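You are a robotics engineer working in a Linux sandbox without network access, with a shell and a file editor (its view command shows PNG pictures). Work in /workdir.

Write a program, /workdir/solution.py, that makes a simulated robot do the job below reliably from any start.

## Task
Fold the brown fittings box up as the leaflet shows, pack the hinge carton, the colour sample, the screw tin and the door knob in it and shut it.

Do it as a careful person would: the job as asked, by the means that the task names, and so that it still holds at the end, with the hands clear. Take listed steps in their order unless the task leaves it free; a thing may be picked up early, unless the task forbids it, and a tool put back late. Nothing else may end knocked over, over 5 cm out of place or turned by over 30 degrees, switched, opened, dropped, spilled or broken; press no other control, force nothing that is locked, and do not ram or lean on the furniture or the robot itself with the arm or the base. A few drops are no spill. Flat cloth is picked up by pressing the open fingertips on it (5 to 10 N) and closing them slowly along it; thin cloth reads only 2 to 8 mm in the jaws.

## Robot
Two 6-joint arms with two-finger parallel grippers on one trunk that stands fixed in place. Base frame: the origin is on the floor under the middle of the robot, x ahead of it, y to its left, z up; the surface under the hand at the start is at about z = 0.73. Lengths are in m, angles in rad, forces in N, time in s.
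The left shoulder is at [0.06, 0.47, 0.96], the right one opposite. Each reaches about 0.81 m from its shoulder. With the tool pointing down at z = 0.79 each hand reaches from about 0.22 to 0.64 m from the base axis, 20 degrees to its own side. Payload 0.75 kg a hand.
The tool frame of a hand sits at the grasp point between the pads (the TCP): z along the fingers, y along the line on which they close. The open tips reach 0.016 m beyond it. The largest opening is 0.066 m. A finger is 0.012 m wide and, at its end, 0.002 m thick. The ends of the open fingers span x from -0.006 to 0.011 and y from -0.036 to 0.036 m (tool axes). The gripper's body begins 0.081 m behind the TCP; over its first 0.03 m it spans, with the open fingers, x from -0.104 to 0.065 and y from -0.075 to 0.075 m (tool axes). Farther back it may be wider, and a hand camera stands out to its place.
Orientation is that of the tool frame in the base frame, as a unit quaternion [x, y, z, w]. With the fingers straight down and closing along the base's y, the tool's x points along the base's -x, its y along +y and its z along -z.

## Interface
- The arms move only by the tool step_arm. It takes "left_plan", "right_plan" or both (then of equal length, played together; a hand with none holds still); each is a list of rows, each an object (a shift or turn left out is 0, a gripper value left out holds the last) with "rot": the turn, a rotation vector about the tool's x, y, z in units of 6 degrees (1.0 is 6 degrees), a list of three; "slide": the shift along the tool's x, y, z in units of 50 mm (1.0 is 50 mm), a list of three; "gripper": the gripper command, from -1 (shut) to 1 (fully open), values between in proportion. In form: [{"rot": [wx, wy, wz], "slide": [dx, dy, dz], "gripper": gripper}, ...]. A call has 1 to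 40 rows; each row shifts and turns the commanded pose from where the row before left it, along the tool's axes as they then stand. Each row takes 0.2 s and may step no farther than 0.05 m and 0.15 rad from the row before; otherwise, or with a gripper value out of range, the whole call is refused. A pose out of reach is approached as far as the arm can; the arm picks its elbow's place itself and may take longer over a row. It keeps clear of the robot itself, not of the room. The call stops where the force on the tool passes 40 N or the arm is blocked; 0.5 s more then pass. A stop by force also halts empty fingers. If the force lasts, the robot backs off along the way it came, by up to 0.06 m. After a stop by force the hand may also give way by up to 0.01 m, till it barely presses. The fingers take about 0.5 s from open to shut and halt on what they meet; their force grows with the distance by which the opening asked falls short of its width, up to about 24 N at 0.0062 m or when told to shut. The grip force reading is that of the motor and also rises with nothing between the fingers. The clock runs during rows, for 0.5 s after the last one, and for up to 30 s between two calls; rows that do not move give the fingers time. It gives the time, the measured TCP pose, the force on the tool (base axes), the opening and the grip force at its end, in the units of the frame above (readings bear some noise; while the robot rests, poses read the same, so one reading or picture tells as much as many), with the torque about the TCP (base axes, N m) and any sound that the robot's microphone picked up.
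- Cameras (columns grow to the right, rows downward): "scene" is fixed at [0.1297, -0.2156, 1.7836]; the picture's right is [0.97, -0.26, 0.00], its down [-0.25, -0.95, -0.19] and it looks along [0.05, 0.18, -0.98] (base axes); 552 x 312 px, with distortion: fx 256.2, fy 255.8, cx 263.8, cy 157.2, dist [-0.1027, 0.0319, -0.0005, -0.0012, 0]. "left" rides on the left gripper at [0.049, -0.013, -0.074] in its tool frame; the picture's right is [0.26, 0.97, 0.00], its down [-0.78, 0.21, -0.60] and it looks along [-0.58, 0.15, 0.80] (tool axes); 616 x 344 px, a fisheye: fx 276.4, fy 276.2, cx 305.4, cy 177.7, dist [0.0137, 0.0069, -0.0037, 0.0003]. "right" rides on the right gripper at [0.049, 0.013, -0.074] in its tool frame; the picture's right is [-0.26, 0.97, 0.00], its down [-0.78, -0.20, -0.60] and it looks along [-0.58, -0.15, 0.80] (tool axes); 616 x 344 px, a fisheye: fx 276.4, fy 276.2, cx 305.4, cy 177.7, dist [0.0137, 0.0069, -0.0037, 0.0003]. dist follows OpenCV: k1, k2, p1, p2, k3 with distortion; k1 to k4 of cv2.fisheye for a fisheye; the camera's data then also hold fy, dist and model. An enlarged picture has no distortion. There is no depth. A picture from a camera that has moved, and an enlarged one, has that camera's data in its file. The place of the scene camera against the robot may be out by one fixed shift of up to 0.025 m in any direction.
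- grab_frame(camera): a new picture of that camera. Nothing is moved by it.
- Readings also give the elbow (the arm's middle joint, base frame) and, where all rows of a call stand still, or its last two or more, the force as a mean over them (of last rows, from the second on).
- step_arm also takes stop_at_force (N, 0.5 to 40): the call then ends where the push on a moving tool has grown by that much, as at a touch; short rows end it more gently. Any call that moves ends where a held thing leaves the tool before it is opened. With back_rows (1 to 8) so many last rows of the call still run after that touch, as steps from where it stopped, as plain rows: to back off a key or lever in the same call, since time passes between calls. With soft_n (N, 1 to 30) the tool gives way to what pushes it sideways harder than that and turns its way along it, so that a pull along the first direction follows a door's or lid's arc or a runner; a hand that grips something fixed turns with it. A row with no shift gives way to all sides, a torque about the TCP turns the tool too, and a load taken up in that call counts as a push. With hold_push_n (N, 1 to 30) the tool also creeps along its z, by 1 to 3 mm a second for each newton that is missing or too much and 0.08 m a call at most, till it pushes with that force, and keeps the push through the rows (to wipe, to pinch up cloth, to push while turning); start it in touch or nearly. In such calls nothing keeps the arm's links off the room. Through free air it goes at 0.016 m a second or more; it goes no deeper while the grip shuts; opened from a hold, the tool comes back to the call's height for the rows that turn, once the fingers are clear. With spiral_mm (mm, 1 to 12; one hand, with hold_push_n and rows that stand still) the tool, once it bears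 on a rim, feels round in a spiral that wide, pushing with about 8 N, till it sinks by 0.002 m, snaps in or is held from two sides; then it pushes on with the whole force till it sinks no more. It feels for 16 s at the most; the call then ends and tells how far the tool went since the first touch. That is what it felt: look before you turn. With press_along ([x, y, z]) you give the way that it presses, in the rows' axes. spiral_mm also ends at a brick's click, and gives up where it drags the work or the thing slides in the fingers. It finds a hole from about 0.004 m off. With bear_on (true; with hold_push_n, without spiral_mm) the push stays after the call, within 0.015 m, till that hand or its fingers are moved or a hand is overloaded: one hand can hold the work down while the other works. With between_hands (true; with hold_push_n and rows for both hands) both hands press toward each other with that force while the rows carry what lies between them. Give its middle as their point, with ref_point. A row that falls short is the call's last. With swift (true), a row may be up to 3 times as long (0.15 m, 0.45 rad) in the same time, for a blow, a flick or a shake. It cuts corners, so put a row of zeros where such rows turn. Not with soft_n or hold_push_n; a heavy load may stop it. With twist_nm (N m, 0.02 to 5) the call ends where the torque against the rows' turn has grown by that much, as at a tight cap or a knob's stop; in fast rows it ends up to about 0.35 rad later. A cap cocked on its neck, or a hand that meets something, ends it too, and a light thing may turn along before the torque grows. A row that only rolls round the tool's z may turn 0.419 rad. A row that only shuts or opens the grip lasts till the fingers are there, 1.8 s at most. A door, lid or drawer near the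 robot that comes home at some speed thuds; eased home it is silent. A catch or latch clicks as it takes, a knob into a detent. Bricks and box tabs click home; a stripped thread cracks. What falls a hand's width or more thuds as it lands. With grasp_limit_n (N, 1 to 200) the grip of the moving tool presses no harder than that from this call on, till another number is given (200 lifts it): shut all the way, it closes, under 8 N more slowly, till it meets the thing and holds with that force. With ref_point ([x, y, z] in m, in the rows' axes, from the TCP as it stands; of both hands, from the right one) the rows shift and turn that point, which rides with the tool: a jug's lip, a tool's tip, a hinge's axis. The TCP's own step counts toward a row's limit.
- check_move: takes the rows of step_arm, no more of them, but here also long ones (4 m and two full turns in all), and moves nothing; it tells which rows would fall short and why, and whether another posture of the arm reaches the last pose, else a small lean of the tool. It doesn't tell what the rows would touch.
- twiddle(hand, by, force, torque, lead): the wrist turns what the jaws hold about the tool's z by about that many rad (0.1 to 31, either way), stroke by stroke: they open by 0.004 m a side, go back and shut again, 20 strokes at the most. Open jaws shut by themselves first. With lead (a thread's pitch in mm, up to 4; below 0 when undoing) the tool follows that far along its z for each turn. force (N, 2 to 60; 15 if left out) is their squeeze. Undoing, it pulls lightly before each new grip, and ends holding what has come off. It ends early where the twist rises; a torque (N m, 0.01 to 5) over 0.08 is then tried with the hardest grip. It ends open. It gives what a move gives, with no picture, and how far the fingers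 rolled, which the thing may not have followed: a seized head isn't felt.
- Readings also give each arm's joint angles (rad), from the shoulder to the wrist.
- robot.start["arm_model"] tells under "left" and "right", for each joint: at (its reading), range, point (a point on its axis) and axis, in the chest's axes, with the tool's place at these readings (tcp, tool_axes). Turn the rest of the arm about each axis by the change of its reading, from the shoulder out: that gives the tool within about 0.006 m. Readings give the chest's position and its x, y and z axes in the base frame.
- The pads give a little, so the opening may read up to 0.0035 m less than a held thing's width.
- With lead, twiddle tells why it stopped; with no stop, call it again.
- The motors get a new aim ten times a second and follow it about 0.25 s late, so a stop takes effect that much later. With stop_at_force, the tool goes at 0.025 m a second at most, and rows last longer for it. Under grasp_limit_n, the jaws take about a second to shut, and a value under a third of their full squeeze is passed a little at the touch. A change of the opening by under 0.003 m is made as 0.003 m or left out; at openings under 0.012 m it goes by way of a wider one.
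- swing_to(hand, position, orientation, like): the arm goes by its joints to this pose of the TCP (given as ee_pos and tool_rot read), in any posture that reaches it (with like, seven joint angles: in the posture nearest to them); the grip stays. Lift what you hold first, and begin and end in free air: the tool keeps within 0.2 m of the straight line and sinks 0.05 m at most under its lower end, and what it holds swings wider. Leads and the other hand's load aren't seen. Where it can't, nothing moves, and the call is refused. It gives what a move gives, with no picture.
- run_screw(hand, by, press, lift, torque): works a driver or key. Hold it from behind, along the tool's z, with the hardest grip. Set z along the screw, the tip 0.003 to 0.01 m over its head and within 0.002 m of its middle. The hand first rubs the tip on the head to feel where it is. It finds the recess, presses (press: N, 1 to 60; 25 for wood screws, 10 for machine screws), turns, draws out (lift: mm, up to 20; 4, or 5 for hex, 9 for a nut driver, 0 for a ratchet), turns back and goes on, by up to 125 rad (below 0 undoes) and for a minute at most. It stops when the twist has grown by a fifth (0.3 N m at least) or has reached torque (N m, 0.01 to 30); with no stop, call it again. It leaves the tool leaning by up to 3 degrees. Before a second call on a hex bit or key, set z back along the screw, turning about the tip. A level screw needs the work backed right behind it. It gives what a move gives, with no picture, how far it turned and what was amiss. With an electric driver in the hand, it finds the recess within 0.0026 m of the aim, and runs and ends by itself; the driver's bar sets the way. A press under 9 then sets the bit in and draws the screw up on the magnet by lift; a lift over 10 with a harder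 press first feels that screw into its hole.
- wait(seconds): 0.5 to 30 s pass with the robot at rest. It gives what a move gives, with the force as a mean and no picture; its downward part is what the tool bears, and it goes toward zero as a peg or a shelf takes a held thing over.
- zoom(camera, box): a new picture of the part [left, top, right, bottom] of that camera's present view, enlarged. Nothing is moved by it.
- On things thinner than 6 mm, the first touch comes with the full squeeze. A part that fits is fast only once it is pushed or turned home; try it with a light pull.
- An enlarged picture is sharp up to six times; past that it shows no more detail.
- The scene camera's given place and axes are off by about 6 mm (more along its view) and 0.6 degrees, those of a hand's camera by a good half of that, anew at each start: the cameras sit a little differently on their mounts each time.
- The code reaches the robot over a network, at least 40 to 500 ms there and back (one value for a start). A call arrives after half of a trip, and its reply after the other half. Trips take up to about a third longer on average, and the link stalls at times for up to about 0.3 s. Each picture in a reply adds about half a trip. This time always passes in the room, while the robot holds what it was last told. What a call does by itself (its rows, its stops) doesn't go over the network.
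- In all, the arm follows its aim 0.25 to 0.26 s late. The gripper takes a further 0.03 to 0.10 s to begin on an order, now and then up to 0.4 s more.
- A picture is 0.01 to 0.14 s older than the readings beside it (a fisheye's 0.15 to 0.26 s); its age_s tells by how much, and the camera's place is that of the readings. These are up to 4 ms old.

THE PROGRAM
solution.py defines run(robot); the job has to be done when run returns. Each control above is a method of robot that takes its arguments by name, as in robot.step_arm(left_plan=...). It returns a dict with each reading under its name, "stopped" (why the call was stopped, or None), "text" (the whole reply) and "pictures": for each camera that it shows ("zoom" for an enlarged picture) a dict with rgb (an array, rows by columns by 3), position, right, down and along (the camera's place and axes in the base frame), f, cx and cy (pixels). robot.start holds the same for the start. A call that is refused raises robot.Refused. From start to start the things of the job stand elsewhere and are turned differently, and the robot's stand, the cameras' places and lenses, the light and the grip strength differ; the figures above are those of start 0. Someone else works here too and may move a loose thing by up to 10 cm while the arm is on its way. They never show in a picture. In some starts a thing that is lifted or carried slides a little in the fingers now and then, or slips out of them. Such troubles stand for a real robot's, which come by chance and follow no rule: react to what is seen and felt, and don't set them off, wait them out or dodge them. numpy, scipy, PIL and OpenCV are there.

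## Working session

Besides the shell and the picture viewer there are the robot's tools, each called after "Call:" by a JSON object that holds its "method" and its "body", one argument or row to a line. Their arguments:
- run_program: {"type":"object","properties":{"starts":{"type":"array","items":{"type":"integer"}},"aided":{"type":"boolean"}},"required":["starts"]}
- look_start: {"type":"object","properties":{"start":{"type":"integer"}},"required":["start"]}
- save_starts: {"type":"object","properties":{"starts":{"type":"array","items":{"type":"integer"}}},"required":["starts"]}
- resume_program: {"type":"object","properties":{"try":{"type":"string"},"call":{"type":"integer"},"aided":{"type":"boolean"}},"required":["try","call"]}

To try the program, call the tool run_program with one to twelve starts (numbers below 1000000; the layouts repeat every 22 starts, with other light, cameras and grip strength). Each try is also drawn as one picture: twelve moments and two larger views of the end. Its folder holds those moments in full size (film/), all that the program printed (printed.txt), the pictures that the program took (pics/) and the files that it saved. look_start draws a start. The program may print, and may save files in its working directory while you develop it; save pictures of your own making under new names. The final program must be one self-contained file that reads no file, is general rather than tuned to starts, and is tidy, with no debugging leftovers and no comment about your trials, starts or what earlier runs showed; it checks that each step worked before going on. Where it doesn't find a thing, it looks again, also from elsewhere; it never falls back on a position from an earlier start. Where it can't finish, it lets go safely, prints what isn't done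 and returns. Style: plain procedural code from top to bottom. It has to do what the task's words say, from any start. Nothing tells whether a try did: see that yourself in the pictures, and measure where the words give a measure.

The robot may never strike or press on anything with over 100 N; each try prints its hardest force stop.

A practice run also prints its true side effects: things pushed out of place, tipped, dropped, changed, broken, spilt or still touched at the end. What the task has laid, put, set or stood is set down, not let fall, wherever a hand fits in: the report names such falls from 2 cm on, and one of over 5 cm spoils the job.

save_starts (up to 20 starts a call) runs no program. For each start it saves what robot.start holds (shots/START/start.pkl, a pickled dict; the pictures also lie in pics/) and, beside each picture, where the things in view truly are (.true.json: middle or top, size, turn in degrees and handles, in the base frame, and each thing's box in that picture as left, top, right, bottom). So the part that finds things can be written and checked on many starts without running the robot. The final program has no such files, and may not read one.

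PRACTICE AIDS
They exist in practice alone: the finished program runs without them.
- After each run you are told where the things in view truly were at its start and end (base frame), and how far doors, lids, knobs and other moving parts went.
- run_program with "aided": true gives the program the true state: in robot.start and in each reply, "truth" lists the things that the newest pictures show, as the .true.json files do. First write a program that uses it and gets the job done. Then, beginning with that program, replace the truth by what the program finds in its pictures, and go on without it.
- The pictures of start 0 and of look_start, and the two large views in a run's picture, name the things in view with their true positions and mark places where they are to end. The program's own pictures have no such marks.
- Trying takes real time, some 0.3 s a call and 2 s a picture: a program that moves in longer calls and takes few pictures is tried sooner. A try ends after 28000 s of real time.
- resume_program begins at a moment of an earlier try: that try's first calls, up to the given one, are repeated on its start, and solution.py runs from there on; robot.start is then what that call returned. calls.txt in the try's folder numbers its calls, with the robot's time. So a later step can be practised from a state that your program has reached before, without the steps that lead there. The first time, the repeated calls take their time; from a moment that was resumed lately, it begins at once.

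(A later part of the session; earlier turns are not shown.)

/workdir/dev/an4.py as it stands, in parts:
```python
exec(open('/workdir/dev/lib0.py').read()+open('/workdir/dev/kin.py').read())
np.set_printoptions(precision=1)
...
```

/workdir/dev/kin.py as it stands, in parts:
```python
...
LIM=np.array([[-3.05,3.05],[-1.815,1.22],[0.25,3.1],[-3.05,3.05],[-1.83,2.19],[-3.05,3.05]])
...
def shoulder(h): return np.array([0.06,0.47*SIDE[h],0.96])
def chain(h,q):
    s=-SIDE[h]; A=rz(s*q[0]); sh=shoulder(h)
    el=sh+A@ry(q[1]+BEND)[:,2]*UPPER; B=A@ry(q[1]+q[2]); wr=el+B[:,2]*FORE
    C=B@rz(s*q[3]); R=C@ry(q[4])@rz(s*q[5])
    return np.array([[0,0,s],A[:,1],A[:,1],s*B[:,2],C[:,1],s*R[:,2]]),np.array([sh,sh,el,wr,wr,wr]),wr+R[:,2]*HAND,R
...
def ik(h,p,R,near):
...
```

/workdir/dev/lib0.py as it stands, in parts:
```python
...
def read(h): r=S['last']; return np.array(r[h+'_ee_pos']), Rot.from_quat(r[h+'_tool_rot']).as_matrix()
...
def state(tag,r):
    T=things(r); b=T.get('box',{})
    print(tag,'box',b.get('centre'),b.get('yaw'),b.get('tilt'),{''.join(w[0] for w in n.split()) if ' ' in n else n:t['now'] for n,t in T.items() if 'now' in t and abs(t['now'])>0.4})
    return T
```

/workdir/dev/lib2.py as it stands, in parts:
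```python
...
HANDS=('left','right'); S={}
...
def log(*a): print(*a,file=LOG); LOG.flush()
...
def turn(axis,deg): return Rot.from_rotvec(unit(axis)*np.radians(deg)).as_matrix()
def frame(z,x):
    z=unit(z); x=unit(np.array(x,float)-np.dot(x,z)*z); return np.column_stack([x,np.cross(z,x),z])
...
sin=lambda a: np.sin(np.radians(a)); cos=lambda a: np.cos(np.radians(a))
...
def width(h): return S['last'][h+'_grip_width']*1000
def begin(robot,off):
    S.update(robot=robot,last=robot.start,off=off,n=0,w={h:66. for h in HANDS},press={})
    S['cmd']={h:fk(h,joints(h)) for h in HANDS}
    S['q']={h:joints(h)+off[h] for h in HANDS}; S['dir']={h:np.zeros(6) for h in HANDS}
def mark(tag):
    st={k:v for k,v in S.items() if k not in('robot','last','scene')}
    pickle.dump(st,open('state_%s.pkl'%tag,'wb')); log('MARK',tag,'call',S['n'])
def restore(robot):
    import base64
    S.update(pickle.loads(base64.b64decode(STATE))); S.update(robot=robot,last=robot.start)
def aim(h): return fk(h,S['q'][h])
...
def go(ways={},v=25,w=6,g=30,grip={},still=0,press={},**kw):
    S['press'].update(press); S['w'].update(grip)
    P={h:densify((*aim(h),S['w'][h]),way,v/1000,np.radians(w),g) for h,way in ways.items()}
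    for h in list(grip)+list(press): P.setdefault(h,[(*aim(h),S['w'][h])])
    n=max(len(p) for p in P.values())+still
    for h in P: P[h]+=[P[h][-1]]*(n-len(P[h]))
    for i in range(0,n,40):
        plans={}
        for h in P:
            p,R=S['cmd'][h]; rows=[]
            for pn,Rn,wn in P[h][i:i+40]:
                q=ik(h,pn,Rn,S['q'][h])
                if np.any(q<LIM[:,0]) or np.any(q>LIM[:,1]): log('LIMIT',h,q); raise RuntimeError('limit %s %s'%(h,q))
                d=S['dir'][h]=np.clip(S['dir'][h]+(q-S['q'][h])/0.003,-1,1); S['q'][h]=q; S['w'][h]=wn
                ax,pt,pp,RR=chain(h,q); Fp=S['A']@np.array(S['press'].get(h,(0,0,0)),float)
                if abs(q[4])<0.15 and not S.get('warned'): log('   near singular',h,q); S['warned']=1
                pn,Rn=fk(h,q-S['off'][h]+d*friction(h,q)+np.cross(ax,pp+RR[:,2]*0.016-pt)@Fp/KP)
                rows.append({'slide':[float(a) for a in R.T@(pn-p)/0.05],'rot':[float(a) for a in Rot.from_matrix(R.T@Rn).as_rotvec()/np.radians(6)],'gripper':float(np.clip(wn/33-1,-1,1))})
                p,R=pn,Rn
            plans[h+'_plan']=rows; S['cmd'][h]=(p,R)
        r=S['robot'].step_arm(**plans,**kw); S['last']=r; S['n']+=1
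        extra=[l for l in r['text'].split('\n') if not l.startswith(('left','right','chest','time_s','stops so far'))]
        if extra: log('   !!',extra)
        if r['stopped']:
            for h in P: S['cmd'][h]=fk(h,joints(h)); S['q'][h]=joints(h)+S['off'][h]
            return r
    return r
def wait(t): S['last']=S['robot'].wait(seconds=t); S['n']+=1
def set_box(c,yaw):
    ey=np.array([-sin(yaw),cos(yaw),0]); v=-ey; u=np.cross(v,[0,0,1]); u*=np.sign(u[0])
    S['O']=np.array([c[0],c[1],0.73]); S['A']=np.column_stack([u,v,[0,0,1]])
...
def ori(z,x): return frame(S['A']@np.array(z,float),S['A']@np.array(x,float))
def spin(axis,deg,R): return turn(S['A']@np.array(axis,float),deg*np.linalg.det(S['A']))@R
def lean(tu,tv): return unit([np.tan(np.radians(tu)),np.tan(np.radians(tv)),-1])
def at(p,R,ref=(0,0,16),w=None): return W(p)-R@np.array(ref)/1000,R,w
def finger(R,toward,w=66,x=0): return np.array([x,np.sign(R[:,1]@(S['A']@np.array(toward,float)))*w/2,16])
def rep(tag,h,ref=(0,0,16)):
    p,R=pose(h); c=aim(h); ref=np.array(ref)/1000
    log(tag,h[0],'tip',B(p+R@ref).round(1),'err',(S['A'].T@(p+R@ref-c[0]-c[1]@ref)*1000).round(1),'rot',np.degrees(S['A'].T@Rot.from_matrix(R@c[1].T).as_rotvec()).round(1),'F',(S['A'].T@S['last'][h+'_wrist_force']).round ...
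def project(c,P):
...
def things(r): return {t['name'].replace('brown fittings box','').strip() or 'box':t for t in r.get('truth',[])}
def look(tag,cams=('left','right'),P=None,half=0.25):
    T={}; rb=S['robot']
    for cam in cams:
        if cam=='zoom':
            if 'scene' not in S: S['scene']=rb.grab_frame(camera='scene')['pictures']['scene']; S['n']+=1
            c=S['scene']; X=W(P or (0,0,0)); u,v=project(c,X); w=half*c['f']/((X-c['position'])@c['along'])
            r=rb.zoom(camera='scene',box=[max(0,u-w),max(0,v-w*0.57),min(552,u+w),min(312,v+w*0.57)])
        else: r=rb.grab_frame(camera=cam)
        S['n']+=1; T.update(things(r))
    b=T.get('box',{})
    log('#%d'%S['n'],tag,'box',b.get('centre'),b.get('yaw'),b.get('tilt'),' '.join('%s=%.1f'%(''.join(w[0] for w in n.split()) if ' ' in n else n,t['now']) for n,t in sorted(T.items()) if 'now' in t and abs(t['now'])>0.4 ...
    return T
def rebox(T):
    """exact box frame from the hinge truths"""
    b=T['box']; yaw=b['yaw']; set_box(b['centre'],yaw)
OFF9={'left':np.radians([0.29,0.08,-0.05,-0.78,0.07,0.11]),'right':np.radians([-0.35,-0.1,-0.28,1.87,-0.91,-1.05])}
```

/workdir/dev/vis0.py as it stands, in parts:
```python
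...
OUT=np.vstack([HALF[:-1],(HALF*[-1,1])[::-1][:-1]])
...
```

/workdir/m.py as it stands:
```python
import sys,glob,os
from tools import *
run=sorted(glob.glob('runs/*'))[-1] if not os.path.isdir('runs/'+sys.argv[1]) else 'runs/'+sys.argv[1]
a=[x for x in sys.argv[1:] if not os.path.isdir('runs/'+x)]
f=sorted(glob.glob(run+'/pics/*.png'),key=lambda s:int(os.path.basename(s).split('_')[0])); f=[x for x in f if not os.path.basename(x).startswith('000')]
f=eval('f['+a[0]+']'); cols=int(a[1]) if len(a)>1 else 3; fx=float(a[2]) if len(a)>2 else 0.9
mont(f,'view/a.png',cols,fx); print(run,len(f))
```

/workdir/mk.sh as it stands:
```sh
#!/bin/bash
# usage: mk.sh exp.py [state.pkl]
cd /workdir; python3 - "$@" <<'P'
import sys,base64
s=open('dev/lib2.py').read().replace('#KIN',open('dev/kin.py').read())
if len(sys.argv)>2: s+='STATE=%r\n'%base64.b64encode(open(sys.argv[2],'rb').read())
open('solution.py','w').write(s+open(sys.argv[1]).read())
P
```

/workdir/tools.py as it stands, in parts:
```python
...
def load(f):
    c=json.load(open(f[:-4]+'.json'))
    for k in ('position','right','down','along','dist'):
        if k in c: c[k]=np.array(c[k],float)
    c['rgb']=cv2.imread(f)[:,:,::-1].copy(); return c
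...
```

```bash
cd /workdir; cat > dev/e6b.py <<'E'
def run(robot):
    restore(robot)
    F,H='left','right'
    R0=ori(lean(0,-8),(0,1,0)); V=40
    rebox(look('box',('right',)))
    roll=lambda a: spin((0,1,0),a,R0)
    fi=lambda w: finger(R0,(1,0,0),w,6); fo=lambda w: finger(R0,(-1,0,0),w,6)
    P=lambda a,w,z=3,cmd=None,u=-81: at((u,V,z),roll(a),fi(w),w if cmd is None else cmd)
    def show(t): rep(t,F,fi(width(F))); return look(t,('right',))
    go({F:[P(-2.3,66)]},press={F:(0,0,-10)},still=1,v=2)
    go({F:[P(-2.3,53,cmd=44)]},still=3,g=8); w=width(F); show('pinch3')
    go({F:[P(a,w,cmd=44) for a in range(5,51,5)]},w=7.5); show('roll50')
    go({F:[P(50,66)]},still=1); show('open')
    go({F:[P(-2.3,66)]}); show('back')
    go({F:[P(-2.3,44,cmd=36)]},still=3,g=8); w=width(F); show('pinch4')
    go({F:[P(a,w,cmd=36) for a in range(5,51,5)]},w=7.5); show('roll50')
    go({F:[P(50,66)]},still=1); show('open')
    go({F:[P(-2.3,66)]}); show('back')
    go({F:[P(-2.3,16)]},still=1,g=5); w=width(F); show('pinch5')
    go({F:[P(a,16) for a in range(5,51,5)]},w=7.5); show('roll50')
    go({F:[P(50,66)]},still=1,g=8); show('open')
    go({F:[P(-2.3,66)]}); show('back')
    wait(20); show('wait')
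    mark('b')
E
./mk.sh dev/e6b.py runs/015_start9/state_a.pkl; tail -3 runs/015_start9/calls.txt
```

```text
19 23.4 s grab_frame
20 24.4 s step_arm
21 24.5 s grab_frame
```

Call:
{"method": "resume_program", "body": {
  "try": "015_start9",
  "call": 21,
  "aided": true
}}

```text
start 9: the program ran to its end; ended at 78 s after 28 calls; force stops 0; side effects: none; picture: runs/016_start9/film.png
truly, at the start (base frame, m): brown fittings box middle [0.454, 0.073, 0.731], turned -175.0 degrees; hinge carton middle [0.514, -0.366, 0.741], turned 147.0 degrees; brown fittings box inside top [0.455, 0.072, 0.733], turned -175.0 degrees; colour sample middle [0.332, -0.374, 0.739], turned 44.0 degrees; screw tin middle [0.626, 0.203, 0.74], turned -38.0 degrees; door knob middle [0.569, 0.41, 0.741], turned 113.0 degrees; brown fittings box right front ear middle [0.328, 0.175, 0.731], turned to -0.0 degrees (shut 90.0, open 0.0); brown fittings box front wall middle [0.444, 0.185, 0.731], turned to -0.0 degrees (shut 90.0, open 0.0); brown fittings box wall top middle [0.442, 0.214, 0.731], turned to -0.0 degrees (shut 90.0, open 0.0); brown fittings box inner wall middle [0.439, 0.242, 0.731], turned to -0.0 degrees (shut 90.0, open 0.0); brown fittings box right lid wing middle [0.368, -0.158, 0.731], turned to 0.0 degrees (shut 90.0, open 0.0); brown fittings box right side middle [0.338, 0.063, 0.731], turned to 0.0 degrees (shut 90.0, open 0.0); brown fittings box lid middle [0.474, -0.145, 0.731], turned to 0.0 degrees (shut 90.0, open 0.0); brown fittings box right back ear middle [0.348, -0.048, 0.731], turned to 0.0 degrees (shut 90.0, open 0.0); brown fittings box lid flap middle [0.483, -0.247, 0.731], turned to 0.0 degrees (shut 90.0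, open 0.0); brown fittings box back wall middle [0.464, -0.038, 0.731], turned to -0.0 degrees (shut 90.0, open 0.0)
truly, at the end (base frame, m): brown fittings box middle [0.464, 0.069, 0.732], turned -174.0 degrees; hinge carton middle [0.514, -0.366, 0.741], turned 147.0 degrees; brown fittings box inside top [0.464, 0.067, 0.733], turned -174.0 degrees; colour sample middle [0.332, -0.374, 0.739], turned 44.0 degrees; screw tin middle [0.626, 0.203, 0.74], turned -38.0 degrees; door knob middle [0.569, 0.41, 0.741], turned 113.0 degrees; brown fittings box right side middle [0.361, 0.057, 0.754], turned to 61.2 degrees (shut 90.0, open 0.0); brown fittings box right front ear middle [0.348, 0.169, 0.754], turned to 0.0 degrees (shut 90.0, open 0.0); brown fittings box right back ear middle [0.373, -0.054, 0.754], turned to 0.0 degrees (shut 90.0, open 0.0); brown fittings box right lid wing middle [0.382, -0.164, 0.732], turned to 0.0 degrees (shut 90.0, open 0.0); brown fittings box front wall middle [0.451, 0.18, 0.732], turned to 0.0 degrees (shut 90.0, open 0.0); brown fittings box lid middle [0.488, -0.149, 0.731], turned to 0.0 degrees (shut 90.0, open 0.0); brown fittings box back wall middle [0.476, -0.043, 0.732], turned to -0.0 degrees (shut 90.0, open 0.0); brown fittings box wall top middle [0.448, 0.209, 0.732], turned to -0.0 degrees (shut 90.0, open 0.0); brown fittings box inner wall middle [0.445, 0.237, 0.732], turned to 0.0 degrees (shut 90.0, open 0.0); brown fittings box lid flap middle [0.5, -0.251, 0.732], turned to 0.0 degrees (shut 90.0, open 0.0)
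truly, parts that move: brown fittings box right front ear turns from 90 (shut) to 0 (open) degrees: -0 at the start, -0 to -0 on the way, 0 at the end; brown fittings box front wall turns from 90 (shut) to 0 (open) degrees: -0 at the start, -0 to 0.1 on the way, 0 at the end; brown fittings box wall top turns from 90 (shut) to 0 (open) degrees: -0 at the start, -0 to -0 on the way, -0 at the end; brown fittings box inner wall turns from 90 (shut) to 0 (open) degrees: -0 at the start, -0 to -0 on the way, 0 at the end; brown fittings box right lid wing turns from 90 (shut) to 0 (open) degrees: 0 at the start, 0 to 0 on the way, 0 at the end; brown fittings box right side turns from 90 (shut) to 0 (open) degrees: 0 at the start, 0 to 121.7 on the way, 61.2 at the end; brown fittings box lid turns from 90 (shut) to 0 (open) degrees: 0 at the start, -0.1 to 0 on the way, 0 at the end; brown fittings box right back ear turns from 90 (shut) to 0 (open) degrees: 0 at the start, 0 to 0 on the way, 0 at the end
```

```bash
cd /workdir; cat $(ls -d runs/* | tail -1)/log.txt; python3 m.py : 4 0.7
```

```text
#22 box box [0.458, 0.073, 0.732] -174.0 0 rs=31.5
pinch3 l tip [-83.1  43.    2.9] err [2. 3. 0.] rot [ 0.6 -0.2 -0. ] F [-5.  7. 21.] w 44.8
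#25 pinch3 box [0.458, 0.072, 0.731] -174.0 0 rs=40.0
roll50 l tip [-81.8  42.7   3.9] err [ 0.3  2.7 -0.4] rot [ 1.1  0.2 -0.2] F [-7.  7. 22.] w 41.6
#27 roll50 box [0.459, 0.072, 0.731] -174.0 0 rs=91.3
open l tip [-78.9  40.2   3.9] err [2.7 0.2 0.1] rot [ 0.1 -0.6 -0.2] F [ 7. -4. 10.] w 64.0
#29 open box [0.462, 0.069, 0.731] -174.0 0 rs=44.7
back l tip [-80.   40.6   3.1] err [1.2 0.6 0.1] rot [ 0.3 -0.  -0.2] F [ 4. -5.  8.] w 65.6
#31 back box [0.462, 0.069, 0.731] -174.0 0 rs=44.7
pinch4 l tip [-82.9  40.9   3.1] err [2.  0.8 0.3] rot [ 0.4 -0.3 -0.2] F [-5.  6. 20.] w 36.2
#33 pinch4 box [0.459, 0.07, 0.731] -173.0 0 rs=50.9
roll50 l tip [-83.1  40.5   3.7] err [-1.4  0.5 -0.2] rot [ 0.5  0.2 -0.4] F [-6.  6. 22.] w 34.0
#35 roll50 box [0.459, 0.07, 0.731] -173.0 0 rs=101.3
open l tip [-79.2  38.4   4.1] err [ 2.3 -1.6  0.5] rot [-0.4 -0.8 -0.3] F [ 6. -6. 10.] w 64.5
#37 open box [0.463, 0.068, 0.731] -174.0 0 rs=50.1
back l tip [-79.7  39.3   3.5] err [ 1.3 -0.7  0.5] rot [-0.1 -0.2  0.1] F [ 4. -7.  8.] w 65.9
#39 back box [0.463, 0.068, 0.732] -174.0 0 rs=50.1
pinch5 l tip [-85.   39.9   3.2] err [-4.7 -0.1  0.2] rot [ 0.7  0.2 -0.3] F [-9. 10. 24.] w 17.5
#41 pinch5 box [0.46, 0.068, 0.731] -173.0 0 rs=71.9
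roll50 l tip [-84.1  40.4   3.4] err [-3.   0.4  0.4] rot [ 0.9 -0.4 -0.5] F [-8.  6. 22.] w 15.9
#43 roll50 box [0.46, 0.068, 0.731] -173.0 0 rs=121.7
open l tip [-77.3  38.3   3.7] err [ 4.  -1.7  0.4] rot [-0.6 -2.3 -0.5] F [ 9. -8.  8.] w 65.1
#45 open box [0.466, 0.066, 0.732] -174.0 0 rs=61.3
back l tip [-80.9  41.3   4.1] err [0.2 1.3 1.1] rot [ 0.1 -0.8  0.5] F [ 3. -5.  8.] w 65.9
#47 back box [0.464, 0.069, 0.732] -174.0 0 rs=61.2
wait l tip [-81.   41.6   4.9] err [0.2 1.6 1.9] rot [-0.1 -1.1  0.7] F [ 2. -4.  5.] w 65.6
#49 wait box [0.464, 0.069, 0.732] -174.0 0 rs=61.2
MARK b call 49
runs/016_start9 15
```

```bash
cd /workdir; cat > dev/e6c.py <<'E'
def run(robot):
    restore(robot)
    F,H='left','right'
    R0=ori(lean(0,-8),(0,1,0)); V=60
    rebox(look('box',('right',)))
    fo=finger(R0,(-1,0,0),66,6)
    RH=ori(lean(10,40),(0,-1,0))
    def show(t): rep(t,F,fo); return look(t,('left',))
    arc=lambda a,r=35,t=3: (-91.5-r*cos(a)-t*sin(a),V,1.3+r*sin(a)-t*cos(a))
    go({F:[at((-147,40,30),R0,fo),at((-135,V,35),R0,fo)],H:[at((25,-70,100),RH,w=0),at((25,-70,18),RH)]},press={F:(0,0,0)})
    go({H:[at((25,-70,9),RH)]},v=4); go(press={H:(0,0,-10)},still=1)
    def sweep(a):
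        go({F:[at((-125,V,35),R0,fo)]+[at(arc(b),R0,fo) for b in range(80,a+1,5)]},v=8); show('at %d'%a)
    def back(a):
        go({F:[at(arc(b),R0,fo) for b in range(a,79,-10)]+[at((-130,V,35),R0,fo)]},v=10); show('back')
    sweep(125); back(125)
    sweep(125); wait(30); back(125)
    sweep(150); back(150)
    sweep(165); back(165)
    sweep(175); back(175)
    sweep(180); go(press={F:(0,0,-10)},still=2); show('press'); S['press'][F]=(0,0,0); back(180)
    wait(30); show('wait')
    mark('c')
E
./mk.sh dev/e6c.py runs/016_start9/state_b.pkl; tail -1 runs/016_start9/calls.txt
```

```text
49 78.2 s grab_frame
```

Call:
{"method": "resume_program", "body": {
  "try": "016_start9",
  "call": 49,
  "aided": true
}}

```text
start 9: the program ran to its end; ended at 197 s after 33 calls; force stops 0; side effects: kit box is still touched; picture: runs/017_start9/film.png
truly, at the start (base frame, m): brown fittings box middle [0.454, 0.073, 0.731], turned -175.0 degrees; hinge carton middle [0.514, -0.366, 0.741], turned 147.0 degrees; brown fittings box inside top [0.455, 0.072, 0.733], turned -175.0 degrees; colour sample middle [0.332, -0.374, 0.739], turned 44.0 degrees; screw tin middle [0.626, 0.203, 0.74], turned -38.0 degrees; door knob middle [0.569, 0.41, 0.741], turned 113.0 degrees; brown fittings box right front ear middle [0.328, 0.175, 0.731], turned to -0.0 degrees (shut 90.0, open 0.0); brown fittings box front wall middle [0.444, 0.185, 0.731], turned to -0.0 degrees (shut 90.0, open 0.0); brown fittings box wall top middle [0.442, 0.214, 0.731], turned to -0.0 degrees (shut 90.0, open 0.0); brown fittings box inner wall middle [0.439, 0.242, 0.731], turned to -0.0 degrees (shut 90.0, open 0.0); brown fittings box right lid wing middle [0.368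, -0.158, 0.731], turned to 0.0 degrees (shut 90.0, open 0.0); brown fittings box right side middle [0.338, 0.063, 0.731], turned to 0.0 degrees (shut 90.0, open 0.0); brown fittings box lid middle [0.474, -0.145, 0.731], turned to 0.0 degrees (shut 90.0, open 0.0); brown fittings box right back ear middle [0.348, -0.048, 0.731], turned to 0.0 degrees (shut 90.0, open 0.0); brown fittings box lid flap middle [0.483, -0.247, 0.731], turned to 0.0 degrees (shut 90.0, open 0.0); brown fittings box back wall middle [0.464, -0.038, 0.731], turned to -0.0 degrees (shut 90.0, open 0.0)
truly, at the end (base frame, m): brown fittings box middle [0.47, 0.071, 0.731], turned -174.0 degrees; hinge carton middle [0.514, -0.366, 0.741], turned 147.0 degrees; brown fittings box inside top [0.47, 0.069, 0.733], turned -174.0 degrees; colour sample middle [0.332, -0.374, 0.739], turned 44.0 degrees; screw tin middle [0.626, 0.203, 0.74], turned -38.0 degrees; door knob middle [0.569, 0.41, 0.741], turned 113.0 degrees; brown fittings box back wall middle [0.481, -0.041, 0.731], turned to 0.0 degrees (shut 90.0, open 0.0); brown fittings box right front ear middle [0.351, 0.166, 0.757], turned to -38.5 degrees (shut 90.0, open 0.0); brown fittings box right side middle [0.379, 0.062, 0.757], turned to 90.8 degrees (shut 90.0, open 0.0); brown fittings box left back ear middle [0.597, -0.029, 0.732], turned to 0.0 degrees (shut 90.0, open 0.0); brown fittings box right back ear middle [0.372, -0.045, 0.757], turned to -38.5 degrees (shut 90.0, open 0.0); brown fittings box front wall middle [0.459, 0.183, 0.732], turned to 0.0 degrees (shut 90.0, open 0.0); brown fittings box left side middle [0.587, 0.082, 0.732], turned to 0.0 degrees (shut 90.0, open 0.0); brown fittings box lid middle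 [0.491, -0.147, 0.731], turned to -0.0 degrees (shut 90.0, open 0.0); brown fittings box wall top middle [0.456, 0.212, 0.732], turned to -0.0 degrees (shut 90.0, open 0.0); brown fittings box inner wall middle [0.454, 0.24, 0.732], turned to -0.0 degrees (shut 90.0, open 0.0)
truly, parts that move: brown fittings box right front ear turns from 90 (shut) to 0 (open) degrees: -0 at the start, -77.5 to -0 on the way, -38.5 at the end; brown fittings box front wall turns from 90 (shut) to 0 (open) degrees: -0 at the start, -0 to 0.1 on the way, 0 at the end; brown fittings box wall top turns from 90 (shut) to 0 (open) degrees: -0 at the start, -0 to -0 on the way, -0 at the end; brown fittings box inner wall turns from 90 (shut) to 0 (open) degrees: -0 at the start, -0 to -0 on the way, -0 at the end; brown fittings box right lid wing turns from 90 (shut) to 0 (open) degrees: 0 at the start, 0 to 0 on the way, 0 at the end; brown fittings box right side turns from 90 (shut) to 0 (open) degrees: 0 at the start, 0 to 160.8 on the way, 90.8 at the end; brown fittings box lid turns from 90 (shut) to 0 (open) degrees: 0 at the start, 0 to 0 on the way, -0 at the end; brown fittings box right back ear turns from 90 (shut) to 0 (open) degrees: 0 at the start, -77.5 to 0 on the way, -38.5 at the end
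```

```bash
cd /workdir; cat $(ls -d runs/* | tail -1)/log.txt; python3 m.py : 4 0.7
```

```text
#50 box box [0.464, 0.069, 0.732] -174.0 0 rs=61.2
at 125 l tip [-83.8  57.4  30.5] err [-9.9 -2.6 -1.2] rot [ 0.3 -0.5 -0.8] F [-7.  7.  4.] w 65.9
#55 at 125 box [0.465, 0.071, 0.731] -174.0 0 rs=105.4
back l tip [-131.7   60.8   32.1] err [-1.7  0.8 -2.9] rot [ 0.3 -1.2  0.1] F [ 5. -6. -4.] w 65.9
#57 back box [0.466, 0.071, 0.731] -174.0 0 rs=61.3
at 125 l tip [-83.4  57.8  30.7] err [-9.5 -2.2 -1. ] rot [ 0.5 -0.6 -0.7] F [-8.  7.  4.] w 65.9
#59 at 125 box [0.466, 0.071, 0.731] -174.0 0 rs=105.5
back l tip [-132.5   60.6   32.7] err [-2.5  0.6 -2.3] rot [ 0.1 -1.1 -0.1] F [ 4. -5. -3.] w 65.9
#62 back box [0.468, 0.071, 0.731] -174.0 0 rs=61.3
at 150 l tip [-71.1  56.2  22.9] err [-8.4 -3.8  1.5] rot [ 0.4 -0.6 -0.6] F [-6.  5.  7.] w 65.9
#64 at 150 box [0.469, 0.071, 0.731] -174.0 0 rs=132.1
back l tip [-132.1   60.    32.3] err [-2.1  0.  -2.7] rot [ 0.3 -1.2 -0.3] F [ 4. -5. -4.] w 65.9
#66 back box [0.469, 0.071, 0.731] -174.0 0 rs=69.0
at 165 l tip [-66.   58.3  19.3] err [-7.6 -1.7  6.1] rot [ 0.3 -0.5 -1.1] F [-12.  12.  18.] w 65.9
#68 at 165 box [0.469, 0.071, 0.731] -174.0 0 rbe=-12.7 rfe=-12.7 rs=141.4
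back l tip [-131.9   61.5   33.8] err [-1.9  1.5 -1.2] rot [ 0.4 -1.2 -0.3] F [ 4. -6. -2.] w 65.9
#70 back box [0.469, 0.071, 0.731] -174.0 0 rbe=-3.0 rfe=-3.0 rs=76.7
at 175 l tip [-63.9  58.   17.6] err [-7.1 -2.  10.3] rot [ 0.1 -0.6 -1.6] F [-14.  14.  24.] w 65.9
#72 at 175 box [0.469, 0.071, 0.731] -174.0 0 rbe=-25.6 rfe=-25.7 rs=146.4
back l tip [-132.4   62.2   33.8] err [-2.4  2.2 -1.2] rot [ 0.4 -1.2 -0.3] F [ 5. -5. -3.] w 65.9
#74 back box [0.469, 0.071, 0.731] -174.0 0 rbe=-12.7 rfe=-12.7 rs=82.2
at 180 l tip [-60.5  58.2  17.2] err [-4.  -1.8 12.9] rot [ 0.1 -0.8 -1.3] F [-13.  15.  26.] w 65.9
#76 at 180 box [0.47, 0.071, 0.731] -174.0 0 rbe=-43.5 rfe=-43.6 rs=151.6
press l tip [-58.6  57.7  12.4] err [-2.1 -2.3  8.1] rot [-0.2 -1.  -1. ] F [-8. 10. 30.] w 65.9
#78 press box [0.47, 0.071, 0.731] -174.0 0 rbe=-77.5 rfe=-77.5 rs=160.8
back l tip [-131.2   61.3   34.2] err [-1.2  1.3 -0.8] rot [ 0.4 -1.  -0.5] F [ 6. -6. -2.] w 65.9
#80 back box [0.47, 0.071, 0.731] -174.0 0 rbe=-38.5 rfe=-38.5 rs=90.8
wait l tip [-130.6   61.2   37.8] err [-0.6  1.2  2.8] rot [ 0.1 -1.4 -0.5] F [ 0. -2. -1.] w 65.9
#82 wait box [0.47, 0.071, 0.731] -174.0 0 rbe=-38.5 rfe=-38.5 rs=90.8
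MARK c call 82
runs/017_start9 16
```

```bash
cd /workdir; cat > dev/an5.py <<'E'
import json,glob,numpy as np,cv2,sys
sys.path.insert(0,'.'); sys.path.insert(0,'dev')
from vis0 import OUT
tiles=[]
for s in range(22):
    T={}
    for f in glob.glob(f'shots/{s}/pics/*.true.json'):
        for t in json.load(open(f))['things']: T[t['name']]=t
    im=np.full((210,400,3),255,np.uint8); k=280
    px=lambda p:np.round(np.stack([200-np.array(p)[...,1]*k,210-(np.array(p)[...,0]-0.08)*k],-1)).astype(np.int32)
    b=T['brown fittings box']; a=np.radians(b['yaw']); R=np.array([[np.cos(a),-np.sin(a)],[np.sin(a),np.cos(a)]])
    cv2.fillPoly(im,[px(OUT@R.T+b['centre'][:2])],(120,170,210))
    sg=-1 if abs(b['yaw'])>90 else 1
    cv2.polylines(im,[px(OUT*sg+[0.39,0])],True,(0,0,0),1)
    for n,c in (('hinge carton',(255,0,0)),('colour sample',(0,0,0)),('screw tin',(0,0,255)),('door knob',(0,160,160))):
        if n not in T: continue
        t=T[n]; a=np.radians(t['yaw']); R=np.array([[np.cos(a),-np.sin(a)],[np.sin(a),np.cos(a)]])
        cv2.fillPoly(im,[px((np.array([[1,1],[1,-1],[-1,-1],[-1,1]])*t['size'][:2]/2)@R.T+t['centre'][:2])],c)
    for y in (0.47,-0.47): cv2.circle(im,tuple(px([0.09,y])),4,(0,0,0),-1)
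    cv2.putText(im,'%d (%.2f,%.2f)'%(s,*b['centre'][:2]),(2,14),0,0.45,(0,0,0),1); cv2.rectangle(im,(0,0),(399,209),(180,180,180)); tiles.append(im)
    others=[n for n in T if 'fittings' not in n and n not in('hinge carton','colour sample','screw tin','door knob')]
    if others: print(s,others)
tiles+=[tiles[0]*0]*2
cv2.imwrite('view/a.png',np.vstack([np.hstack(tiles[i:i+4]) for i in range(0,24,4)]))
E
python3 dev/an5.py
```

```text
(no output)
```

View /workdir/view/a.png

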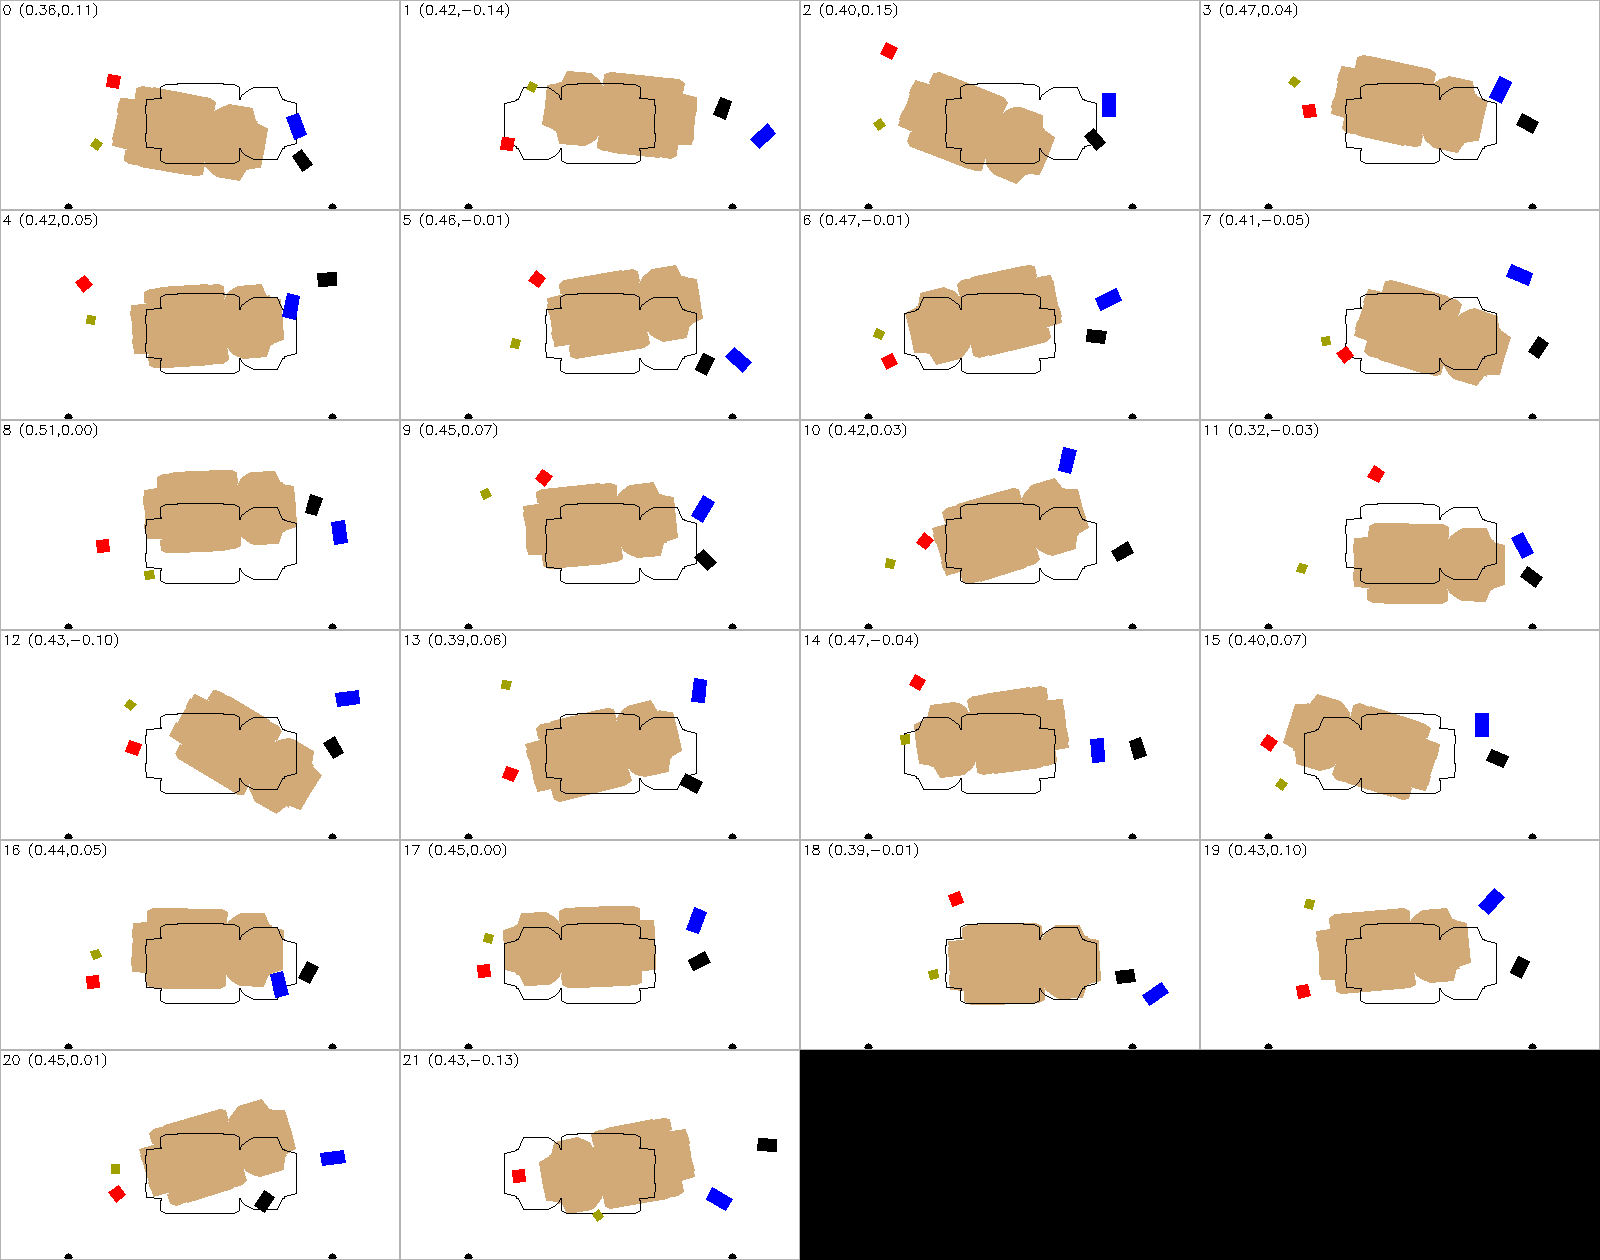

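```bash
cd /workdir; cat >> dev/lib2.py <<'E'
# ---- design-time clearance model
BOXES=np.array([[-30,30,-75,75,-111,-81],[-35,35,-35,35,-200,-111],[-120,-30,-24,24,-145,-85],[30,68,-33,33,-105,-70],[-28,28,-63,63,-81,-50]],float)
def hand_points(w):
    P=[]
    for b in BOXES[:4]:
        g=np.stack(np.meshgrid(*[np.linspace(b[2*i],b[2*i+1],4) for i in range(3)]),-1).reshape(-1,3); P.append(g)
    for t in np.linspace(0,1,5):
        for s in (1,-1):
            for x in (1,-1):
                for o in (0,1): P.append([[x*(6+22*t),s*(w/2+o*(2+28*t)),16-71*t]])
    return np.vstack(P)/1000
def clearance():
    pts={h:aim(h)[0]+hand_points(S['w'][h])@aim(h)[1].T for h in HANDS}; best=1e9
    for h,o in (HANDS,HANDS[::-1]):
        p,R=aim(o); L=(pts[h]-p)@R*1000
        d=np.maximum(BOXES[None,:,0::2]-L[:,None],L[:,None]-BOXES[None,:,1::2])
        best=min(best,(np.linalg.norm(np.maximum(d,0),axis=2)+np.minimum(d.max(2),0)).min())
    out={'hands':best}
    for h in HANDS:
        q=S['q'][h]; pt=chain(h,q)[1]; n=h[0]
        out[n+'table']=(pts[h][:256,2].min()-0.73)*1000
        out[n+'plat']=np.maximum(pts[h][:,0]-0.16,pts[h][:,2]-0.83).min()*1000
        out[n+'reach']=(0.606-np.linalg.norm(pt[3]-pt[0]))*1000; out[n+'q4']=abs(q[4])*50
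        out[n+'lim']=np.minimum(q-LIM[:,0],LIM[:,1]-q).min()*100
    return out
def watch():
    if not S.get('dry'): return
    m=S.setdefault('min',{})
    for k,v in clearance().items(): m[k]=min(m.get(k,1e9),v)
def report(tag):
    if S.get('dry'): log('==',tag,{k:round(v) for k,v in S.pop('min',{}).items() if v<20},'rows',S.pop('rows',0))
E
python3 - <<'E'
s=open('/workdir/dev/lib2.py').read()
s=s.replace("""    for i in range(0,n,40):
        plans={}""","""    if S.get('dry'):
        for i in range(n):
            for h in P:
                q=ik(h,*P[h][i][:2],S['q'][h])
                if np.abs(q-S['q'][h]).max()>0.35: log('   jump',h,q-S['q'][h])
                S['q'][h]=q; S['w'][h]=P[h][i][2]
            watch()
        S['rows']=S.get('rows',0)+n
        S['last']={h+k:v for h in HANDS for k,v in (('_joint angles',np.insert(S['q'][h]-S['off'][h],2,0)),('_grip_width',S['w'][h]/1000),('_wrist_force',np.zeros(3)))}
        return {'stopped':None}
    for i in range(0,n,40):
        plans={}""")
s=s.replace("def rep(tag,h,ref=(0,0,16)):\n","def rep(tag,h,ref=(0,0,16)):\n    if S.get('dry'): return\n")
s=s.replace("    T={}; rb=S['robot']\n","    if S.get('dry'): return {}\n    T={}; rb=S['robot']\n")
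s=s.replace("def wait(t): S['last']","def wait(t):\n    if not S.get('dry'): S['last']")
s=s.replace("def mark(tag):\n","def mark(tag):\n    report(tag)\n    if S.get('dry'): return\n")
s=s.replace("""    b=T['box']; yaw=b['yaw']; set_box(b['centre'],yaw)""","""    if 'box' not in T: return
    b=T['box']; yaw=b['yaw']
    if 'lid' in T and abs(T['back wall']['now'] if 'back wall' in T else 9)<3:
        d=np.subtract(T['lid']['pivot'],b['centre']); y2=np.degrees(np.arctan2(-d[0],d[1])); yaw+=0.5*np.clip((y2-yaw+180)%360-180,-1,1)
    set_box(b['centre'],yaw)""")
open('/workdir/dev/lib2.py','w').write(s)
E
cat > dev/ops.py <<'E'
UP=np.array([0,0,1.]); EU=np.array([1.,0,0]); EV=np.array([0,1.,0])
def role(h): return 1 if h==S['F'] else -1
def other(h): return HANDS[h=='left']
def upright(h,pitch,yaw=0):
    """fingers close along u; wrist leans to the hand's own end of the blank"""
    return spin(UP,yaw*role(h),ori(lean(0,-pitch*role(h)),(0,role(h),0)))
def natural(h,p,tilt=None):
    d=(p-shoulder(h))*[1,1,0]; r=np.linalg.norm(d); d/=r
    if tilt is None: tilt=np.clip(np.degrees(np.arcsin(np.clip((r-0.54)/0.216,0,1))),0,50)
    return frame(d*sin(tilt)-UP*cos(tilt),-d)
def rest(h): return at((-20,role(h)*(235 if h==S['F'] else 235),150),upright(h,15),w=66)
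def rise(h,z=110):
    p,R=aim(h); return p+UP*max(0,z/1000+0.73-p[2]-R[2,2]*0.016),R,None
def over(wp,dz): return wp[0]+UP*dz/1000,wp[1],wp[2]
def hold(h,u,v,tilt=35,force=10):
    R=ori(lean(10,-tilt*role(h)),(0,role(h),0)); wp=at((u,v,2.6+6*sin(tilt+15)),R,w=0)
    go({h:[rise(h),over(wp,100),over(wp,10)]}); go({h:[wp]},v=4,press={h:(0,0,-2)}); go(press={h:(0,0,-force)},still=1); rep('hold',h)
def leave(h,home=True):
    go({h:[over((*aim(h),None),10),rise(h)]+([rest(h)] if home else [])},press={h:(0,0,0)})
def drag(centre,yaw):
    F,L=S['F'],other(S['F']); spots={F:(0,60,0),L:(0,-215,0)}
    O0,A0=S['O'],S['A']; a=(yaw-np.degrees(np.arctan2(A0[0,1],-A0[1,1]))+180)%360-180
    def place(h,t,dz=0):
        p=O0+(np.append(centre,0.73)-O0)*t+turn(UP,a*t)@A0@np.array(spots[h])/1000; R=natural(h,p)
        return p+UP*(2.6+dz+6*np.hypot(*R[:2,2]))/1000-R[:,2]*0.016,R,0
    go({h:[rise(h),place(h,0,100),place(h,0,10)] for h in HANDS}); go({h:[place(h,0)] for h in HANDS},v=4)
    go(press={h:(0,0,-5) for h in HANDS},still=1)
    n=int(max(np.linalg.norm(place(h,1)[0]-place(h,0)[0]) for h in HANDS)/0.008)+2
    go({h:[place(h,t) for t in np.linspace(0,1,n)[1:]] for h in HANDS},still=1)
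    set_box(centre,yaw)
    for h in HANDS: rep('dragged',h)
    go({h:[place(h,1,10),place(h,1,110),rest(h)] for h in HANDS},press={h:(0,0,0) for h in HANDS})
def pinch_fold(h,crease,n,L,R0,d,stages,cam):
    """inner fingertip holds the parent panel d behind the crease; the outer one carries the flap's edge"""
    n=np.array(n,float); axis=np.cross(UP,n); x=6*np.sign(-R0[2,0]) if abs(R0[2,0])>0.03 else 0
    roll=lambda a: spin(axis,a,R0); fi=lambda w: finger(R0,n,w,x)
    P=lambda a,w,cmd=None,z=3: at(np.array(crease)+n*d+UP*z,roll(a),fi(w),w if cmd is None else cmd)
    def show(t): rep(t,h,fi(width(h))); return look(t,cam)
    w0=min(66,L+d+7)
    go({h:[rise(h),P(-2.3,w0,z=100),P(-2.3,w0,z=14)]}); go({h:[P(-2.3,w0,z=4)]},v=4)
    go({h:[P(-2.3,w0)]},press={h:(0,0,-10)},still=1); rep('down',h,fi(w0))
    for i,(w,a) in enumerate(stages):
        if i==0: go({h:[P(-2.3,L+d,L+d-5)]},still=3,grasp_limit_n=14); w=width(h); cmd=w-5
        else: go({h:[P(-2.3,w)]},g=5,still=1); cmd=w; w=width(h)
        rep('shut',h,fi(w))
        go({h:[P(b,w,cmd) for b in np.linspace(-2.3,a,int(a/7)+2)[1:]]},w=7.5); show('roll %d'%a)
        if i<len(stages)-1:
            wn=min(66,stages[i+1][0]+35); go({h:[P(a,max(w,wn)),P(-2.3,max(w,wn))]},g=8)
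    go({h:[P(a-10,w+8),P(5,45),P(5,45,z=10)]},g=6); go({h:[P(5,45,z=70)]},press={h:(0,0,0)}); return show('done')
def side(s,h,pitch):
    return pinch_fold(h,(s*91.5,role(h)*40,0),(-s,0,0),51,upright(h,pitch),10.5,[(0,32),(54,50),(10,50)],(other(h),))
E
cat > dev/e7.py <<'E'
def run(robot):
    begin(robot,OFF9); rebox(things(robot.start)); F=S['F']='left'; L='right'
    drag((0.39,0.03),180); rebox(look('dragged',(L,))); mark('drag')
    rebox(side(-1,F,8)); mark('near')
    rebox(side(1,F,20)); mark('far')
E
cat > mk.sh <<'E'
#!/bin/bash
# usage: mk.sh exp.py [state.pkl]
cd /workdir; python3 - "$@" <<'P'
import sys,base64
s=open('dev/lib2.py').read().replace('#KIN',open('dev/kin.py').read())+open('dev/ops.py').read()
if len(sys.argv)>2: s+='STATE=%r\n'%base64.b64encode(open(sys.argv[2],'rb').read())
open('solution.py','w').write(s+open(sys.argv[1]).read())
P
cd /tmp; python3 - <<'P'
import sys,pickle,json
sys.path.insert(0,'/workdir'); import solution as m
class R: start=pickle.load(open('/workdir/shots/9/start.pkl','rb'))
R.start['truth']=json.load(open('/workdir/shots/9/pics/000_scene.true.json'))['things']
m.S['dry']=1; m.run(R); print(open('log.txt').read())
P
E
./mk.sh dev/e7.py
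```

```text
== drag {} rows 44
== near {'ltable': 9, 'llim': 7} rows 89
   jump left [ 0.0343 -0.0206  0.0843 -0.5696 -0.1127  0.5462]
   jump left [-0.0277  0.0187 -0.0694  0.4708  0.0913 -0.4505]
   jump left [ 0.0325 -0.0217  0.0824 -0.4515 -0.1204  0.4283]
   jump left [ 0.0331 -0.0092  0.0701 -0.876  -0.0208  0.8567]
   jump left [ 0.033   0.0033  0.0577 -0.581   0.1006  0.5647]
   jump left [-0.0285 -0.0036 -0.0479  0.4227 -0.1012 -0.4079]
   jump left [-0.0289  0.0053 -0.0576  0.7832 -0.0226 -0.7665]
   jump left [-0.0289  0.0145 -0.0674  0.5858  0.0798 -0.5667]
   jump left [ 0.0327 -0.0099  0.0704 -0.6321 -0.0998  0.6112]
   jump left [ 0.0326  0.0024  0.0581 -0.9136  0.0307  0.8961]
   jump left [ 0.0318  0.0146  0.0455 -0.4186  0.1247  0.4037]
   jump left [-0.0326 -0.002  -0.0555  0.6412 -0.0795 -0.6298]
   jump left [-0.0325  0.0079 -0.0663  0.824   0.0365 -0.8096]
   jump left [-0.0318  0.0181 -0.0772  0.3944  0.1166 -0.3764]
== far {'ltable': 3, 'lq4': 8, 'llim': 19} rows 89
```

```bash
cd /workdir; sed -i 's/role(h)\*40,0)/role(h)*55,0)/' dev/ops.py; sed -i 's/side(1,F,20)/side(1,F,8)/' dev/e7.py; ./mk.sh dev/e7.py
```

```text
== drag {} rows 44
== near {'ltable': 9, 'llim': 11} rows 88
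   jump left [ 0.0348 -0.0115  0.0742 -0.358  -0.0322  0.354 ]
   jump left [ 0.0345  0.0016  0.0605 -0.3541  0.0307  0.3532]
   jump left [ 0.0343  0.0002  0.0616 -0.375  -0.0121  0.3726]
== far {'ltable': 9, 'llim': 12} rows 89
```

Call:
{"method": "run_program", "body": {
  "starts": [9],
  "aided": true
}}

```text
start 9: the program crashed; ended at 42 s after 23 calls; force stops 1, the hardest at 40 N; side effects: none; picture: runs/018_start9/film.png
truly, at the start (base frame, m): brown fittings box middle [0.454, 0.073, 0.731], turned -175.0 degrees; hinge carton middle [0.514, -0.366, 0.741], turned 147.0 degrees; brown fittings box inside top [0.455, 0.072, 0.733], turned -175.0 degrees; colour sample middle [0.332, -0.374, 0.739], turned 44.0 degrees; screw tin middle [0.626, 0.203, 0.74], turned -38.0 degrees; door knob middle [0.569, 0.41, 0.741], turned 113.0 degrees; brown fittings box right front ear middle [0.328, 0.175, 0.731], turned to -0.0 degrees (shut 90.0, open 0.0); brown fittings box front wall middle [0.444, 0.185, 0.731], turned to -0.0 degrees (shut 90.0, open 0.0); brown fittings box wall top middle [0.442, 0.214, 0.731], turned to -0.0 degrees (shut 90.0, open 0.0); brown fittings box inner wall middle [0.439, 0.242, 0.731], turned to -0.0 degrees (shut 90.0, open 0.0); brown fittings box right lid wing middle [0.368, -0.158, 0.731], turned to 0.0 degrees (shut 90.0, open 0.0); brown fittings box right side middle [0.338, 0.063, 0.731], turned to 0.0 degrees (shut 90.0, open 0.0); brown fittings box lid middle [0.474, -0.145, 0.731], turned to 0.0 degrees (shut 90.0, open 0.0); brown fittings box right back ear middle [0.348, -0.048, 0.731], turned to 0.0 degrees (shut 90.0, open 0.0); brown fittings box lid flap middle [0.483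, -0.247, 0.731], turned to 0.0 degrees (shut 90.0, open 0.0); brown fittings box back wall middle [0.464, -0.038, 0.731], turned to -0.0 degrees (shut 90.0, open 0.0)
truly, at the end (base frame, m): brown fittings box middle [0.447, 0.038, 0.732], turned 180.0 degrees; hinge carton middle [0.514, -0.366, 0.741], turned 147.0 degrees; brown fittings box inside top [0.447, 0.036, 0.733], turned 180.0 degrees; colour sample middle [0.332, -0.374, 0.739], turned 44.0 degrees; screw tin middle [0.626, 0.203, 0.74], turned -38.0 degrees; door knob middle [0.569, 0.41, 0.741], turned 113.0 degrees; brown fittings box right side middle [0.331, 0.039, 0.737], turned to 11.5 degrees (shut 90.0, open 0.0); brown fittings box right front ear middle [0.332, 0.151, 0.737], turned to 1.2 degrees (shut 90.0, open 0.0); brown fittings box right lid wing middle [0.339, -0.184, 0.732], turned to 0.8 degrees (shut 90.0, open 0.0); brown fittings box front wall middle [0.448, 0.15, 0.732], turned to 0.2 degrees (shut 90.0, open 0.0); brown fittings box right back ear middle [0.33, -0.073, 0.737], turned to 0.1 degrees (shut 90.0, open 0.0); brown fittings box lid middle [0.446, -0.181, 0.731], turned to 0.0 degrees (shut 90.0, open 0.0); brown fittings box wall top middle [0.448, 0.179, 0.732], turned to -0.0 degrees (shut 90.0, open 0.0); brown fittings box lid flap middle [0.445, -0.284, 0.732], turned to 0.0 degrees (shut 90.0, open 0.0); brown fittings box inner wall middle [0.448, 0.208, 0.732], turned to -0.0 degrees (shut 90.0, open 0.0); brown fittings box back wall middle [0.447, -0.074, 0.731], turned to -0.0 degrees (shut 90.0, open 0.0)
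truly, parts that move: brown fittings box right front ear turns from 90 (shut) to 0 (open) degrees: -0 at the start, -0 to 1.2 on the way, 1.2 at the end; brown fittings box front wall turns from 90 (shut) to 0 (open) degrees: -0 at the start, -0 to 0.2 on the way, 0.2 at the end; brown fittings box wall top turns from 90 (shut) to 0 (open) degrees: -0 at the start, -0 to -0 on the way, -0 at the end; brown fittings box inner wall turns from 90 (shut) to 0 (open) degrees: -0 at the start, -0 to -0 on the way, -0 at the end; brown fittings box right lid wing turns from 90 (shut) to 0 (open) degrees: 0 at the start, 0 to 0.8 on the way, 0.8 at the end; brown fittings box right side turns from 90 (shut) to 0 (open) degrees: 0 at the start, 0 to 60.1 on the way, 11.5 at the end; brown fittings box lid turns from 90 (shut) to 0 (open) degrees: 0 at the start, 0 to 0 on the way, 0 at the end; brown fittings box right back ear turns from 90 (shut) to 0 (open) degrees: 0 at the start, 0 to 0.1 on the way, 0.1 at the end
Traceback (most recent call last):
  File "solution.py", line 231, in run
    rebox(side(1,F,8)); mark('far')
          ~~~~^^^^^^^
  File "solution.py", line 226, in side
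    return pinch_fold(h,(s*91.5,role(h)*55,0),(-s,0,0),51,upright(h,pitch),10.5,[(0,32),(54,50),(10,50)],(other(h),))
  File "solution.py", line 215, in pinch_fold
    go({h:[rise(h),P(-2.3,w0,z=100),P(-2.3,w0,z=14)]}); go({h:[P(-2.3,w0,z=4)]},v=4)
    ~~^^^^^^^^^^^^^^^^^^^^^^^^^^^^^^^^^^^^^^^^^^^^^^^^
  File "solution.py", line 89, in go
    if np.any(q<LIM[:,0]) or np.any(q>LIM[:,1]): log('LIMIT',h,q); raise RuntimeError('limit %s %s'%(h,q))
                                                                   ^^^^^^^^^^^^^^^^^^^^^^^^^^^^^^^^^^^^^^^
RuntimeError: limit left [ 0.6276  1.2358  0.1961  0.1396  1.6622 -0.9244]
```

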